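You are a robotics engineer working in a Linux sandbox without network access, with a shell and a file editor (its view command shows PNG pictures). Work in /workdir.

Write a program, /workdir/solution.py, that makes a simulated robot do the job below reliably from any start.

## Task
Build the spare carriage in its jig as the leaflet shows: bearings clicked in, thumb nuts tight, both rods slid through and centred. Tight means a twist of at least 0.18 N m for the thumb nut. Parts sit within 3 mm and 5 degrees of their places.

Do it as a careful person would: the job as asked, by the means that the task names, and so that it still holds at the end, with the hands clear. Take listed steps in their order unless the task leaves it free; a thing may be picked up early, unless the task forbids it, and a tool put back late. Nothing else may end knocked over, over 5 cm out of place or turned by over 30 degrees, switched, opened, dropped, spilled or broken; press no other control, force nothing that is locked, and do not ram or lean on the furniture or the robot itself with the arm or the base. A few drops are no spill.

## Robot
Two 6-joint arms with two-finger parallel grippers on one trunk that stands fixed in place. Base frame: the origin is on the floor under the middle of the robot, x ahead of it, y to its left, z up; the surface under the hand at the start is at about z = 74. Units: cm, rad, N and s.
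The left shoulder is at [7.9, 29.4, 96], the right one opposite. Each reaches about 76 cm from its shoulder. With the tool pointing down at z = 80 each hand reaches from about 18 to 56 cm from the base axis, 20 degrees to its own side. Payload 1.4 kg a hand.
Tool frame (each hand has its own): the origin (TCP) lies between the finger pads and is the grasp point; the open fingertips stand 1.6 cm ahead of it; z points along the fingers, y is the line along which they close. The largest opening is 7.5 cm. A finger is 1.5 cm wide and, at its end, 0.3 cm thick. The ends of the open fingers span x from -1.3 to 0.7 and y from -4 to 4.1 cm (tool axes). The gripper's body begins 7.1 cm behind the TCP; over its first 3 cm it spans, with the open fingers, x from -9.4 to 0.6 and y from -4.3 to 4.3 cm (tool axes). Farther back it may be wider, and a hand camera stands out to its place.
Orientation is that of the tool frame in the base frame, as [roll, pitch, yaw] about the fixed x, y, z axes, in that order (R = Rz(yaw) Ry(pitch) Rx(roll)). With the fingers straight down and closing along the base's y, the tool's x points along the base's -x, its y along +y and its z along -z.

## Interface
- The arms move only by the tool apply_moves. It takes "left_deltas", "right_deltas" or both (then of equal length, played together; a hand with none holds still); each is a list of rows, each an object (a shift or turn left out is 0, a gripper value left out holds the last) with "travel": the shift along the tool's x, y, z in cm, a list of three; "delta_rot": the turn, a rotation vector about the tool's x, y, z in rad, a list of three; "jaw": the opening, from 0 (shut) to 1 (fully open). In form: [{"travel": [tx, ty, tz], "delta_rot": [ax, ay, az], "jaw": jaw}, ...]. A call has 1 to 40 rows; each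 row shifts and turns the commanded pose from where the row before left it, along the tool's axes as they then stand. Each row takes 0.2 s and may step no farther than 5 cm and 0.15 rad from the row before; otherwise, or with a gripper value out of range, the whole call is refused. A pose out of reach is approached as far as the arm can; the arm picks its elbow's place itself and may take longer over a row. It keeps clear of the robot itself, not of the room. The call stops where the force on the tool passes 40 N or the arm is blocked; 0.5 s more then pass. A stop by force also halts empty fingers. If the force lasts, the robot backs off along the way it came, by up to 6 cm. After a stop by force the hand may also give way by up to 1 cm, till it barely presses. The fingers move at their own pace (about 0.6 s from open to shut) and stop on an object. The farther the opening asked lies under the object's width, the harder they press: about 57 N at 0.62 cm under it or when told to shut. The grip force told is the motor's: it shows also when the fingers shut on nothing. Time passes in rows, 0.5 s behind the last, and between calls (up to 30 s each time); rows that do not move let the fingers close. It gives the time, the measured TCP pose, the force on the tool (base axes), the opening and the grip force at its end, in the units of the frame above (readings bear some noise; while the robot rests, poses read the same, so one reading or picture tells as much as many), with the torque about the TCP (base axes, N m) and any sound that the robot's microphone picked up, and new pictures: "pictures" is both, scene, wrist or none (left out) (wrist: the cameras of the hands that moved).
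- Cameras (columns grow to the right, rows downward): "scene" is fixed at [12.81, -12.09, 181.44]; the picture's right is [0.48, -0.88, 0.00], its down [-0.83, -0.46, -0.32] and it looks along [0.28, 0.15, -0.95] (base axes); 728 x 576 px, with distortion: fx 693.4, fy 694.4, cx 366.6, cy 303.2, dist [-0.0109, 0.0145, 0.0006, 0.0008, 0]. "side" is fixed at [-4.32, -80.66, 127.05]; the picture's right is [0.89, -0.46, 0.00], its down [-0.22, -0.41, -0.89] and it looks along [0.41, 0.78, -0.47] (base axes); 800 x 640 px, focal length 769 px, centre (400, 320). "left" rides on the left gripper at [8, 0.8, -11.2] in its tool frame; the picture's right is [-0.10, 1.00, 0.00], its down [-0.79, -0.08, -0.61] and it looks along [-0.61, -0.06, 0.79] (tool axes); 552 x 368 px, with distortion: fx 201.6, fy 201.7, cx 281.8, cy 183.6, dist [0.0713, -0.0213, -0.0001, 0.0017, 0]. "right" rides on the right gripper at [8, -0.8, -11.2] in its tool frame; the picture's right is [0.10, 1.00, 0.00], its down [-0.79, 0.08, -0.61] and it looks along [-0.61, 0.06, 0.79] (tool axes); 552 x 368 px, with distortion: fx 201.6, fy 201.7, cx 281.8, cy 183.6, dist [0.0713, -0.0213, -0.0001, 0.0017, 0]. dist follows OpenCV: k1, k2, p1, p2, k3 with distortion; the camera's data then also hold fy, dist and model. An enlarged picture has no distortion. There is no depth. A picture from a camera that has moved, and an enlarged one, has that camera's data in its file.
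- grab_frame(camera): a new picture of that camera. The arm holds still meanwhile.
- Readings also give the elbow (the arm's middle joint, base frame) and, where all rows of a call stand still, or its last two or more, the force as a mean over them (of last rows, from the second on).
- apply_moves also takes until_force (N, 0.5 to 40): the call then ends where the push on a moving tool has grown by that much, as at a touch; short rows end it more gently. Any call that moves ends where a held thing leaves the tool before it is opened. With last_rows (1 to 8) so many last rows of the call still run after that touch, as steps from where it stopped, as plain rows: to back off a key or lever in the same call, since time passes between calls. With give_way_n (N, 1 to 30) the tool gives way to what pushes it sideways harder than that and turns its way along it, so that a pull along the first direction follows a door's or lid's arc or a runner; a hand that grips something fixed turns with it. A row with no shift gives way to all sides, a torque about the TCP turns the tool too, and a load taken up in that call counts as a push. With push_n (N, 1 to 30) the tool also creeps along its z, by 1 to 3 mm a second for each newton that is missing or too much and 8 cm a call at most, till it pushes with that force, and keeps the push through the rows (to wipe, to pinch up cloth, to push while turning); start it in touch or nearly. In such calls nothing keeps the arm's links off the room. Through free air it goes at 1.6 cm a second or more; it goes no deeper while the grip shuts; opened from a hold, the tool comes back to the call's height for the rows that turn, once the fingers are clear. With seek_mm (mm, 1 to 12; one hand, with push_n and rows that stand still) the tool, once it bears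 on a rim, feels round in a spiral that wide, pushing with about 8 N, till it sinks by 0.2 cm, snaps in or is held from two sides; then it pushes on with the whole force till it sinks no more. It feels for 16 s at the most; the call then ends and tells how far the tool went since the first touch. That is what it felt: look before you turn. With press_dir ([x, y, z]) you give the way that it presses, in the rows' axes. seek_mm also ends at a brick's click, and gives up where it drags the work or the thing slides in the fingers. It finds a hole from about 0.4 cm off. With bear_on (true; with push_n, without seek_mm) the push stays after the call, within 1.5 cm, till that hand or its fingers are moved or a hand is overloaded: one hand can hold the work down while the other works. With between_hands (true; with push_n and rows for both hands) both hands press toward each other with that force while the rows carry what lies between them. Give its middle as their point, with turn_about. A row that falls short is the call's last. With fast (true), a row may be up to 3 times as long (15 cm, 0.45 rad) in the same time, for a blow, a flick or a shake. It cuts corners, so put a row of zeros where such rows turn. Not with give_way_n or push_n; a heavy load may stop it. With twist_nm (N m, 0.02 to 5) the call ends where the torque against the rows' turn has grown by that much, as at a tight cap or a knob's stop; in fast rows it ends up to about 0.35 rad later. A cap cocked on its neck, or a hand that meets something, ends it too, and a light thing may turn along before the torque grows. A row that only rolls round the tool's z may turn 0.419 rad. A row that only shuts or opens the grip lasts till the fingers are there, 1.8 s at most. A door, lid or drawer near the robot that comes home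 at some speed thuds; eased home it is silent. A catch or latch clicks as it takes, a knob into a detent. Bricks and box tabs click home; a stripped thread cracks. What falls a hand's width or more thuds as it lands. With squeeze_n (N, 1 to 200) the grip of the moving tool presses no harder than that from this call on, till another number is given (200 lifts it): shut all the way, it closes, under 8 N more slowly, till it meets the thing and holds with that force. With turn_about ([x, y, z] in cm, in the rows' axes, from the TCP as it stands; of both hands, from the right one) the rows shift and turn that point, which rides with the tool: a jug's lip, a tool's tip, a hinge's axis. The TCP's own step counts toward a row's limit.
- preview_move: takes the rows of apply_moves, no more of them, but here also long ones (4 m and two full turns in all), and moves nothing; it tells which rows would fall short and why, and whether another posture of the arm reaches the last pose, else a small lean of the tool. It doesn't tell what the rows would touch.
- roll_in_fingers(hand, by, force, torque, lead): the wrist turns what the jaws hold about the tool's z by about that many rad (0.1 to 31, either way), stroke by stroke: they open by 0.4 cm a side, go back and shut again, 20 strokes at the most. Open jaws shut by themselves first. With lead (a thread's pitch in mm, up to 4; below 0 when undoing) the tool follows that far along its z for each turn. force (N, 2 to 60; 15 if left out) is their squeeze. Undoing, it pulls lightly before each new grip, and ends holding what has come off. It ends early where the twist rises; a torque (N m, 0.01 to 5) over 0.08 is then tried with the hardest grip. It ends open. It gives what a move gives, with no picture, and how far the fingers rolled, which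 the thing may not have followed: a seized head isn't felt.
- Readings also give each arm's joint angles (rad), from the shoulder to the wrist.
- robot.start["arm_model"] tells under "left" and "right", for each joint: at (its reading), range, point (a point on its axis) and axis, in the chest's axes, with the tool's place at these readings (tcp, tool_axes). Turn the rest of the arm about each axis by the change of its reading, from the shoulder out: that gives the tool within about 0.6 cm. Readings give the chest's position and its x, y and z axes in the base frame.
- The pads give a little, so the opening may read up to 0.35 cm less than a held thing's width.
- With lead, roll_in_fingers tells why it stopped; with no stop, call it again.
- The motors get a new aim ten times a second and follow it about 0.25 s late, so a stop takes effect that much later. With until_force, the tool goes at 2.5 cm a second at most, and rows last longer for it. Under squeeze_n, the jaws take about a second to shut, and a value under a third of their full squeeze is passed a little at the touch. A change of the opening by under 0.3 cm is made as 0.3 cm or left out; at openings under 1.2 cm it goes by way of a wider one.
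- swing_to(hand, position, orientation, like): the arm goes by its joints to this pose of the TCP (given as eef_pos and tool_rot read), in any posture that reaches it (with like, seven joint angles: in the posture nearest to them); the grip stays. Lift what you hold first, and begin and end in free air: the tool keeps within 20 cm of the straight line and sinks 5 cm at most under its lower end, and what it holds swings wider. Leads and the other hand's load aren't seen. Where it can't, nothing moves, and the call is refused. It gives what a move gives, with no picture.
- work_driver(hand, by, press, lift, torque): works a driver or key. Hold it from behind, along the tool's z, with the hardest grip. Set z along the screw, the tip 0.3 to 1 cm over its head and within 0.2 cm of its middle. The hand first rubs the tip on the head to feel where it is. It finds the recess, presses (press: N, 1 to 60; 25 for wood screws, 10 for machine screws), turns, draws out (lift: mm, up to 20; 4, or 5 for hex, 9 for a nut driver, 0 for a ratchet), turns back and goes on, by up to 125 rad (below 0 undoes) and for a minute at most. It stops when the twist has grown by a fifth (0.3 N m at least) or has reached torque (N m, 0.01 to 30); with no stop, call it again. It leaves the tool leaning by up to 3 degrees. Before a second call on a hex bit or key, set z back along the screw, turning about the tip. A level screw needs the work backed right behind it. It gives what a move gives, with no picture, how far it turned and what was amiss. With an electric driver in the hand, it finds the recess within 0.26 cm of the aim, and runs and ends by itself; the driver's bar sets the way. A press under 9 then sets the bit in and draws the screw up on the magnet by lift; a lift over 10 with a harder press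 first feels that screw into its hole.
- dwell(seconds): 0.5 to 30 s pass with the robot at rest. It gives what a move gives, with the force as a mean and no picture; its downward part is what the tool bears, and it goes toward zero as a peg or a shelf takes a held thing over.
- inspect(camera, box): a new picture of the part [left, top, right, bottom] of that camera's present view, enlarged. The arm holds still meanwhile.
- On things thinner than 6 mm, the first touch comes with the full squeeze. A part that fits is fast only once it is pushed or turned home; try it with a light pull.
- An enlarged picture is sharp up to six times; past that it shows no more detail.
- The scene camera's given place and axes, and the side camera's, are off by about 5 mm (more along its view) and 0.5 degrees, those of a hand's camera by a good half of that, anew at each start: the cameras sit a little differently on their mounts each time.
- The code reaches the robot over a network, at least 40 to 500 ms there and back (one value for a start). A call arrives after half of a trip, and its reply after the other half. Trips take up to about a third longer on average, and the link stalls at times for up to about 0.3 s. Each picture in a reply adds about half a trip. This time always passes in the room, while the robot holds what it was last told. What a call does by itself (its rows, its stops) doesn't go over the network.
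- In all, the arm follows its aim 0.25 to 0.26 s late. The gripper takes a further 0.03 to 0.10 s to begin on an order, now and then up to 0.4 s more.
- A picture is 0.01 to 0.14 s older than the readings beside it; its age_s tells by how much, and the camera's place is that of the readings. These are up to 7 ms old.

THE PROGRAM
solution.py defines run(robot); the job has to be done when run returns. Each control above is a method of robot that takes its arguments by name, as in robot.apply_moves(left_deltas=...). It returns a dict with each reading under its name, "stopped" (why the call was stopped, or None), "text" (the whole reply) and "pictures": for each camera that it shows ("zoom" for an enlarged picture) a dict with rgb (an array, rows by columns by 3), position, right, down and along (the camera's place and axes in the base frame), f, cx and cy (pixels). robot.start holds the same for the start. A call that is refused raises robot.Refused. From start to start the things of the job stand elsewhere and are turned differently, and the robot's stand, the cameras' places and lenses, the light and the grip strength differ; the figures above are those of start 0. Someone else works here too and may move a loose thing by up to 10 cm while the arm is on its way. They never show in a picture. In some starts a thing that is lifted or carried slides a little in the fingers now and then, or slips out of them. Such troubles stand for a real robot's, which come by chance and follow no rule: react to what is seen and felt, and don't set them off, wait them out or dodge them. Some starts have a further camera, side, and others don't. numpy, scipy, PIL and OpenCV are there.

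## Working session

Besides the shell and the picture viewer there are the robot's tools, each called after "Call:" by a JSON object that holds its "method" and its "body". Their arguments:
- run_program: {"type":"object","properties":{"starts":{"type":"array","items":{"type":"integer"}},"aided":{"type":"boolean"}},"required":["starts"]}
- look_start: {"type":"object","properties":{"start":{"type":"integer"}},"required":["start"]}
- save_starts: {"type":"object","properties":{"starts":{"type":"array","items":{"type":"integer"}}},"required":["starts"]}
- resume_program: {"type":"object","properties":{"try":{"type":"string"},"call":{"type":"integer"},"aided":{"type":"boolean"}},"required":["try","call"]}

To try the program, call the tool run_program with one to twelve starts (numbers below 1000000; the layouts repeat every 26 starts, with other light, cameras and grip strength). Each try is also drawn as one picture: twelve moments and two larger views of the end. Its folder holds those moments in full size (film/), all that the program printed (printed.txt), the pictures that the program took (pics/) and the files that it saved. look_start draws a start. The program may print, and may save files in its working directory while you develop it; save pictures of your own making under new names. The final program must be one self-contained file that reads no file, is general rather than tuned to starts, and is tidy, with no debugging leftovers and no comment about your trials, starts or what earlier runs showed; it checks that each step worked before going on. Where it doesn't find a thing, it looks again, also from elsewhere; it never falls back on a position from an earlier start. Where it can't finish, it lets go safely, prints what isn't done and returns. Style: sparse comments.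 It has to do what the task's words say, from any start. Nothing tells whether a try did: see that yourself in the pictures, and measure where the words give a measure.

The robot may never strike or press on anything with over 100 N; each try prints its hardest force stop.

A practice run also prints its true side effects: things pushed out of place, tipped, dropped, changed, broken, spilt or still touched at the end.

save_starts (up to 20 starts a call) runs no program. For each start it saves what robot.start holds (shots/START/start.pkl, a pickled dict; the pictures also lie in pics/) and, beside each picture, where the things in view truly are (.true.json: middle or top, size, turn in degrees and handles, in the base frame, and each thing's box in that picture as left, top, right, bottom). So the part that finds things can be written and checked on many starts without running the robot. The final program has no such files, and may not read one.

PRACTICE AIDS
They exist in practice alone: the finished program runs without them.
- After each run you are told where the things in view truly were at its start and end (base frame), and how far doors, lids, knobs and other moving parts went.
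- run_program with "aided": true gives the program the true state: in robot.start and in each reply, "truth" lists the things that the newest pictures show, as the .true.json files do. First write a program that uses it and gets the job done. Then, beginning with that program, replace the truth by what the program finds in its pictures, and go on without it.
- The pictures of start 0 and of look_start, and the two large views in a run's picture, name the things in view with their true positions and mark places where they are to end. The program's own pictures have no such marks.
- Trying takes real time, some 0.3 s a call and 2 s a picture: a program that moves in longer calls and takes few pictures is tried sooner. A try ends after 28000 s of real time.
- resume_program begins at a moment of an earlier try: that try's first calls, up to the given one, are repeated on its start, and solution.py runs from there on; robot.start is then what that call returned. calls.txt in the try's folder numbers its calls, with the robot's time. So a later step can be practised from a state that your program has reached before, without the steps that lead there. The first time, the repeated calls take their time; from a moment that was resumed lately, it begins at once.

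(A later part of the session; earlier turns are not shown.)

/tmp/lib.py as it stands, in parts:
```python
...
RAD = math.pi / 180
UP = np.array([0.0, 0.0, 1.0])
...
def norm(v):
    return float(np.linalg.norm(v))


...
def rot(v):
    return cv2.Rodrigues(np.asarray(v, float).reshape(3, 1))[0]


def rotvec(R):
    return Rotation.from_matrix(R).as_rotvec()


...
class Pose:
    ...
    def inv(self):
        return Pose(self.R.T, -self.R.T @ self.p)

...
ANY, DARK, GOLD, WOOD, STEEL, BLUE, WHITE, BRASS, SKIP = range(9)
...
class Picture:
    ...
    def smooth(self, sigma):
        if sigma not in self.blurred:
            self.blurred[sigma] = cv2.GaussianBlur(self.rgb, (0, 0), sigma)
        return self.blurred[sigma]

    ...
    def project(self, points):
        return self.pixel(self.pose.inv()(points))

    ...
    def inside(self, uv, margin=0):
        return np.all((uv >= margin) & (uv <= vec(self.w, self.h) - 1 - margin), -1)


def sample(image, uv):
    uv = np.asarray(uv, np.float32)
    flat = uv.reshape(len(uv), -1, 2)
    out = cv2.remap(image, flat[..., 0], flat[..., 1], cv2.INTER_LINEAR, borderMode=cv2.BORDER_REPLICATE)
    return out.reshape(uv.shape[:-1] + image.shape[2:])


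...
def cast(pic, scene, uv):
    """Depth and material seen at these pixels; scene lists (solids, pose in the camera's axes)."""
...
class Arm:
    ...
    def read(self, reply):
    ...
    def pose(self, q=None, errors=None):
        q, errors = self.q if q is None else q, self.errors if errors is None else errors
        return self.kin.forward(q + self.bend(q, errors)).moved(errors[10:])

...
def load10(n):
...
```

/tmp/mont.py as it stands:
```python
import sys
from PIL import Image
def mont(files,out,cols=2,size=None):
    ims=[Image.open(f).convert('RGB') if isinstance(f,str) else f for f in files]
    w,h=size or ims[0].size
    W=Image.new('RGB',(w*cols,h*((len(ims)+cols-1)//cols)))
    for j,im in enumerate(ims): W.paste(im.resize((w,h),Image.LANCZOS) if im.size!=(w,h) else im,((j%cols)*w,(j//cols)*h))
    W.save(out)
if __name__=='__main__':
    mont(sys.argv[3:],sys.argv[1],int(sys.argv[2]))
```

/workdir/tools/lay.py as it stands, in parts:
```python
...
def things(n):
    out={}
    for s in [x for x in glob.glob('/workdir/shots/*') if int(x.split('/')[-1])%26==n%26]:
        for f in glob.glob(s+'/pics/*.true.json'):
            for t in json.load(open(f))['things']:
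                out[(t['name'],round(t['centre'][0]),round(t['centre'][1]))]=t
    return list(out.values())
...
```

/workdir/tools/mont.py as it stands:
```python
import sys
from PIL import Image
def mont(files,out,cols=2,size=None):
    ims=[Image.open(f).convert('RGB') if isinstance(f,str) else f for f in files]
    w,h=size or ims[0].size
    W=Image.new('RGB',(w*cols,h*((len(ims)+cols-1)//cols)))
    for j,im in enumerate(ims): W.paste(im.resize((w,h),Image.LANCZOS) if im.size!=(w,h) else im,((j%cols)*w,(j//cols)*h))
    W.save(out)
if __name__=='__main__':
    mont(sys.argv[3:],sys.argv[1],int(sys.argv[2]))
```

View /workdir/pics/m.png

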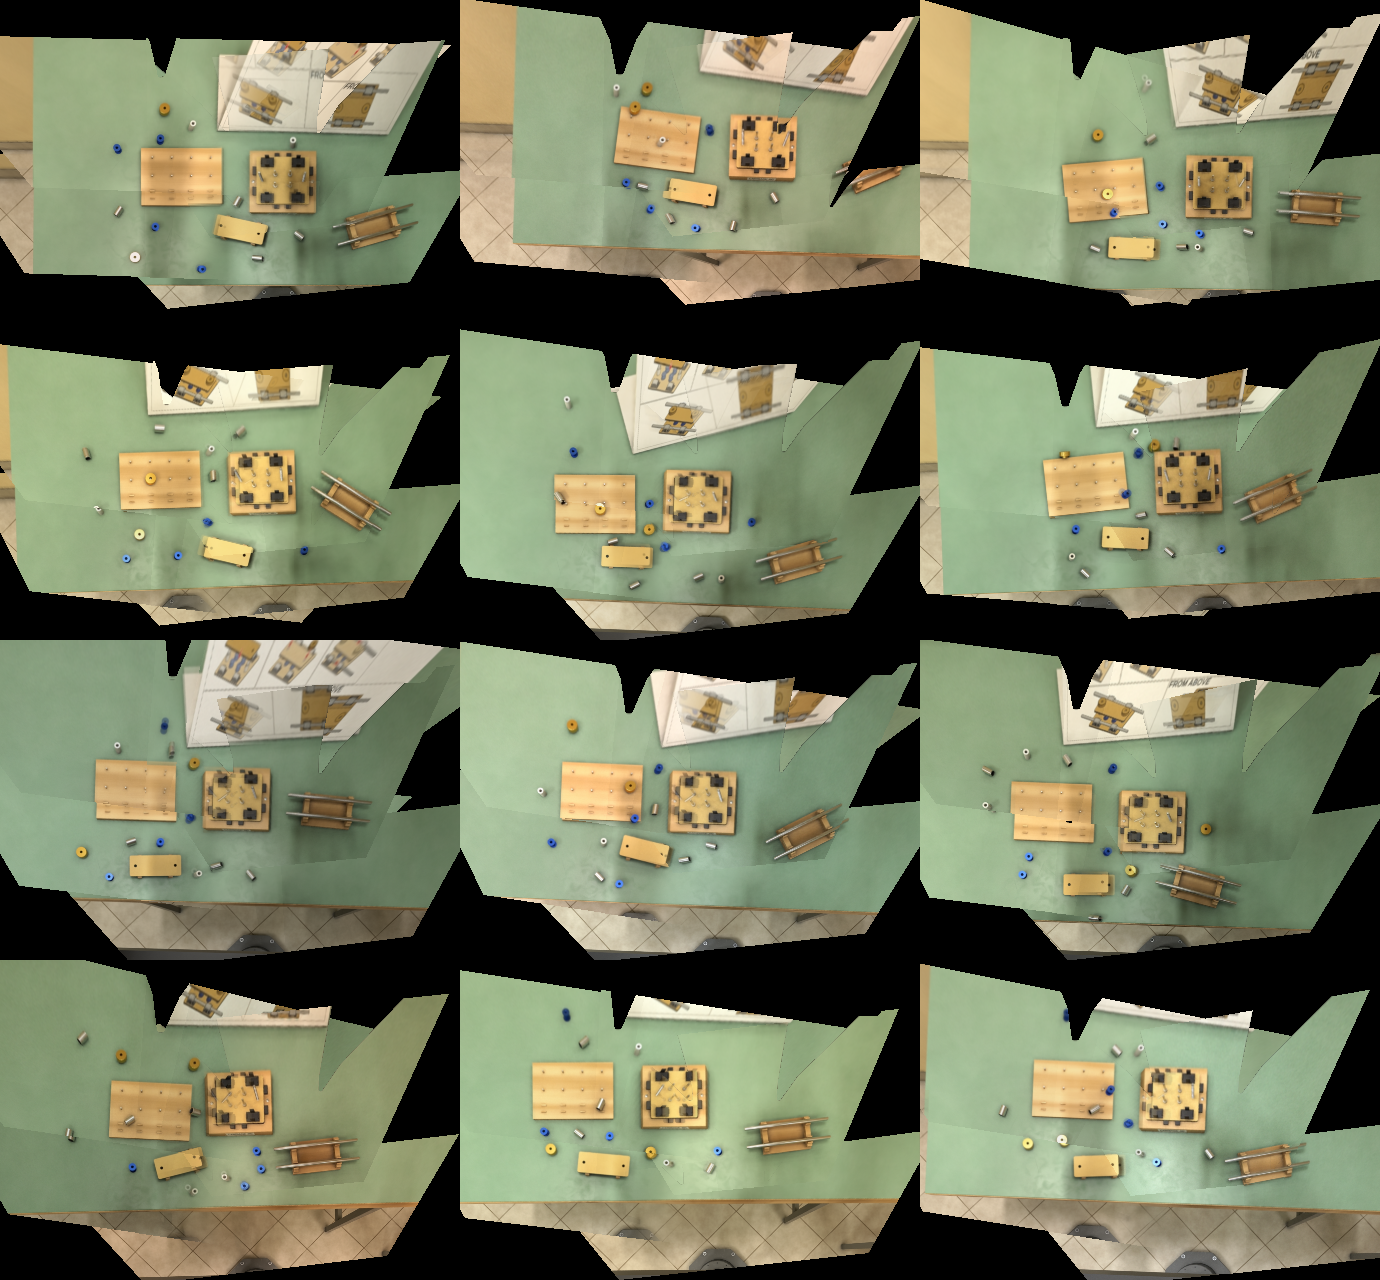

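```bash
cd /workdir; cat > /tmp/fx.py <<'E'
CELL=0.25
def chroma(rgb):
    light=np.log(rgb+8)
    return np.stack([light[...,0]-light[...,1],light[...,2]-light[...,1]],-1)
def table_tint(pic):
    c=chroma(pic.smooth(1.0)[::4,::4]).reshape(-1,2)
    g=c[(c[:,0]<-0.06)&(c[:,1]<-0.06)&(c[:,1]>-0.5)]
    return np.median(g,0)
def classes(pic):
    rgb=pic.smooth(0.8); d=chroma(rgb)-table_tint(pic); du,dv=d[...,0],d[...,1]
    ramp=lambda x,a,b:np.clip((x-a)/(b-a),0,1)
    green=ramp(np.hypot(du,dv*0.7),0.16,0.09)
    warm=ramp(du,0.18,0.28)*ramp(dv-du,-0.2,-0.35)
    white=ramp(du,0.08,0.15)*ramp(dv,0.02,0.08)*ramp(rgb[...,1],110,150)*ramp(dv-du,-0.3,-0.2)
    return np.stack([green,warm,white],-1).astype(np.float32)
AREA=(15,-65,95,60)
def mosaic(pics,z,f=classes,cell=CELL,T=Pose(),area=AREA):
    x,y=np.meshgrid(np.arange(area[0],area[2],cell),np.arange(area[1],area[3],cell),indexing='ij')
    P=T(np.stack([x,y,np.full_like(x,z)],-1)); acc=0; W=1e-30
    for p in pics:
        uv=p.project(P); seen=p.inside(uv,1)&(p.pose.inv()(P)[...,2]>3)
        seen[seen]=cast(p,[p.hand],uv[seen])[1]==ANY
        d=P-p.pose.p; w=seen*(np.abs(d[...,2])/np.linalg.norm(d,axis=-1)**3*p.f)**6
        acc=acc+sample(f(p),uv)*w[...,None]; W=W+w
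    return (acc/W[...,None]).astype(np.float32),P
def match(score,P,inside,around,yaws,size):
    u,v=np.meshgrid(*[np.arange(-size,size+.01,CELL)]*2,indexing='ij'); found=[]
    for yaw in yaws:
        x,y=(u*math.cos(a)+v*math.sin(a) for a in(yaw,yaw+math.pi/2))
        s=sum(cv2.filter2D(m,-1,(k/k.sum()).astype(np.float32),borderType=cv2.BORDER_CONSTANT) for m,k in zip(score,(inside(x,y),around(x,y))))/2
        i=np.unravel_index(s.argmax(),s.shape); found.append((s[i],yaw,P[i]))
    s,yaw,p=max(found,key=lambda f:f[0]); return s,Pose(rot(yaw*UP),p)
def rect(hx,hy,cx=0): return lambda x,y:(np.abs(x-cx)<hx)&(np.abs(y)<hy)
def rim(hx,hy,a,b): return lambda x,y:rect(hx+b,hy+b)(x,y)&~rect(hx+a,hy+a)(x,y)
E
cat > /tmp/t.py <<'E'
exec(open('/tmp/lib.py').read()); exec(open('/tmp/fx.py').read())
import sys; sys.path.insert(0,'tools')
from mont import mont; from PIL import Image
ims=[]; res={}
for n in range(1040,1052):
    jig,pics=load10(n); pics=[p for p in pics if p.tag in('near','far','jig')]
    t=time.time(); out={}
    def blank(M,P,pose,hx,hy):
        l=pose.inv()(P); M[rect(hx,hy)(l[...,0],l[...,1])]=0
    for name,z,hx,hy in(('board',74.8,7,10),('rest',74.8,4,6),('cover',75.9,2.5,6.2)):
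        M,P=mosaic(pics,z); blank(M,P,jig,8,8.5)
        for k,(s,T,a,b) in out.items(): blank(M,P,T,a,b)
        s,T=match([M[...,1]-M[...,0],M[...,0]-M[...,1]],P,rect(hx,hy),rim(hx,hy,.2,1.5),np.arange(-90,90,3)*RAD,14)
        out[name]=(s,T,hx,hy)
    M,P=mosaic(pics,74)
    s,T=match([M[...,2]-M[...,0],M[...,0]-M[...,2]],P,rect(.6,21,.6),lambda x,y:rect(1.6,23,-.4)(x,y)&~rect(1,21,1)(x,y),np.arange(-40,40,1.5)*RAD,24)
    out['leaf']=(s,T,0,0); res[n]=out
    print(n,'%.1f'%(time.time()-t),[(k,round(float(s),2),T.p[:2].round(1).tolist(),round(rotvec(T.R)[2]/RAD)) for k,(s,T,_,_) in out.items()])
    if n<1046:
      for k,z in(('board',0),('rest',.8),('cover',0)):
        ims.append(Image.fromarray(mosaic(pics,z,lambda p:p.rgb,.06,out[k][1],(-8,-12,8,12))[0].astype(np.uint8)[::-1,::-1]))
mont(ims,'pics/m.png',3); pickle.dump({n:{k:(v[1].R,v[1].p) for k,v in o.items()} for n,o in res.items()},open('/tmp/fx.pkl','wb'))
E
python /tmp/t.py
```

```text
1040 3.7 [('board', 0.91, [50.5, 14.5], 0), ('rest', 0.87, [38.0, -33.2], 15), ('cover', 0.9, [37.0, -0.5], -12), ('leaf', 0.88, [62.2, -15.5], -1)]
1041 3.7 [('board', 0.91, [59.5, 10.5], -6), ('rest', 0.64, [46.0, 1.8], 0), ('cover', 0.53, [50.0, -43.2], 24), ('leaf', 0.9, [74.5, -20.8], -8)]
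1042 3.7 [('board', 0.89, [47.2, 13.5], 6), ('rest', 0.84, [42.8, -39.0], -3), ('cover', 0.92, [32.5, 7.0], -3), ('leaf', 0.86, [65.2, -24.8], 5)]
1043 3.6 [('board', 0.96, [54.8, 19.8], 3), ('rest', 0.84, [48.5, -27.2], -33), ('cover', 0.82, [36.5, 3.0], -12), ('leaf', 0.91, [72.8, 1.0], 4)]
1044 3.6 [('board', 0.88, [48.5, 26.0], 0), ('rest', 0.84, [34.2, -23.8], 15), ('cover', 0.91, [35.5, 18.2], 0), ('leaf', 0.89, [67.2, -4.8], 16)]
1045 3.5 [('board', 0.92, [53.8, 18.2], 6), ('rest', 0.84, [50.0, -28.5], 24), ('cover', 0.94, [40.0, 8.5], 0), ('leaf', 0.89, [70.5, -5.2], 5)]
1046 3.8 [('board', 0.86, [56.8, 26.0], -3), ('rest', 0.86, [51.8, -21.8], -6), ('cover', 0.98, [38.0, 21.2], 0), ('leaf', 0.66, [70.2, -8.5], 5)]
1047 3.6 [('board', 0.91, [56.8, 24.5], -3), ('rest', 0.85, [46.2, -26.2], 27), ('cover', 0.93, [41.5, 13.5], -15), ('leaf', 0.89, [71.5, -11.8], 8)]
1048 3.8 [('board', 0.87, [51.8, 27.0], -3), ('rest', 0.87, [33.0, -9.5], -15), ('cover', 0.97, [33.5, 18.0], 0), ('leaf', 0.93, [70.8, 2.8], 5)]
1049 3.7 [('board', 0.95, [57.0, 22.2], -3), ('rest', 0.88, [45.8, -19.0], 6), ('cover', 0.9, [43.5, 15.0], 15), ('leaf', 0.86, [79.0, -1.0], -1)]
1050 3.4 [('board', 0.95, [62.0, 31.5], 0), ('rest', 0.87, [50.8, -21.5], 6), ('cover', 0.96, [43.2, 24.0], -6), ('leaf', 0.89, [80.2, -2.8], -2)]
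1051 3.4 [('board', 0.94, [62.2, 21.5], -3), ('rest', 0.84, [43.5, -26.2], 12), ('cover', 0.9, [42.8, 15.5], 0), ('leaf', 0.83, [80.2, -4.5], -7)]
```

View /workdir/pics/m.png

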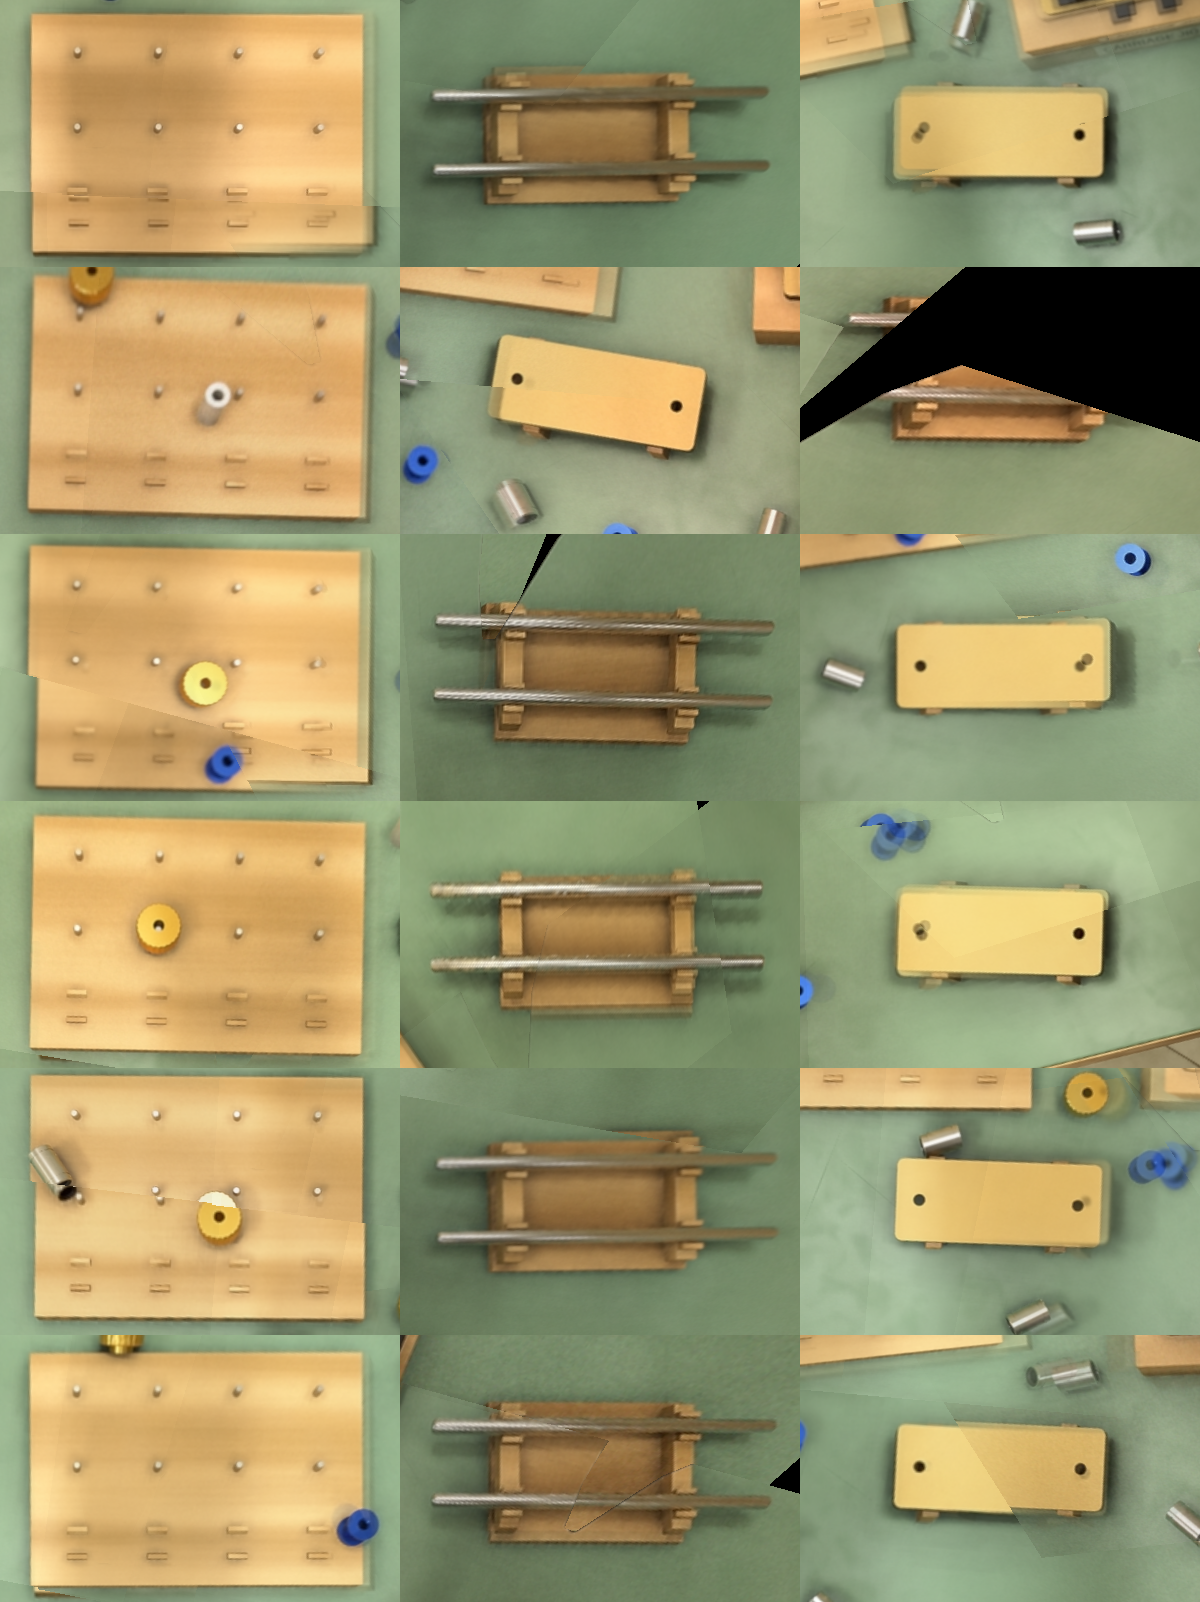

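```bash
cd /workdir; python - <<'E'
import sys; sys.path.insert(0,'/workdir/tools')
from lay import *
S={}
for n in range(26):
    for t in things(n): S[t['name']]=(t['size'],t['foot_top_z'])
print(S)
E
cat > /tmp/t.py <<'E'
exec(open('/tmp/lib.py').read()); exec(open('/tmp/fx.py').read())
import sys; sys.path.insert(0,'tools')
from mont import mont; from PIL import Image
ims=[]
for n,k in((1044,0),(1045,2),(1046,0),(1047,2),(1051,0)):
    jig,pics=load10(n); pics=[p for p in pics if p.tag in('near','far')]
    p=pics[k]; c=chroma(p.smooth(.8)); t=table_tint(p); d=c-t; w=np.median(c[classes(p)[...,1]>.9],0)
    print(t,w)
    s=np.clip(((c-t)@(w-t))/((w-t)@(w-t)),0,1)
    a=np.linalg.norm(d,axis=-1); b=np.linalg.norm(c-w,axis=-1)
    im=np.stack([np.minimum(a,b)/.3,np.minimum(a,b)/.3,np.minimum(a,b)/.3],-1)
    ims+=[Image.fromarray(p.rgb.astype(np.uint8)),Image.fromarray((np.clip(im,0,1)*255).astype(np.uint8))]
mont(ims,'pics/m.png',2)
E
python /tmp/t.py
```

```text
{'belt idler': ([1.8, 1.8, 1.4], [74.0, 75.4]), 'spacer': ([1.4, 1.4, 2.0], [74.0, 76.0]), 'guide rod': ([20.0, 0.8, 0.8], [75.6, 76.4]), 'cover plate': ([12.4, 5.0, 0.5], [75.4, 75.9]), 'linear bearing': ([2.4, 1.5, 1.5], [74.0, 75.5]), 'thumb nut': ([2.6, 2.6, 1.3], [74.0, 75.3]), 'plate rest': ([9.0, 5.6, 1.4], [74.0, 75.4]), 'parts board': ([20.0, 14.0, 1.4], [74.0, 75.4]), 'carriage base': ([12.4, 11.2, 4.1], [75.8, 79.9]), 'rod rest': ([12.0, 8.0, 2.0], [74.0, 76.0])}
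[-0.153 -0.227] [ 0.177 -0.462]
[-0.17  -0.233] [ 0.182 -0.435]
[-0.159 -0.183] [ 0.179 -0.43 ]
[-0.127 -0.205] [ 0.229 -0.409]
[-0.135 -0.201] [ 0.192 -0.44 ]
```

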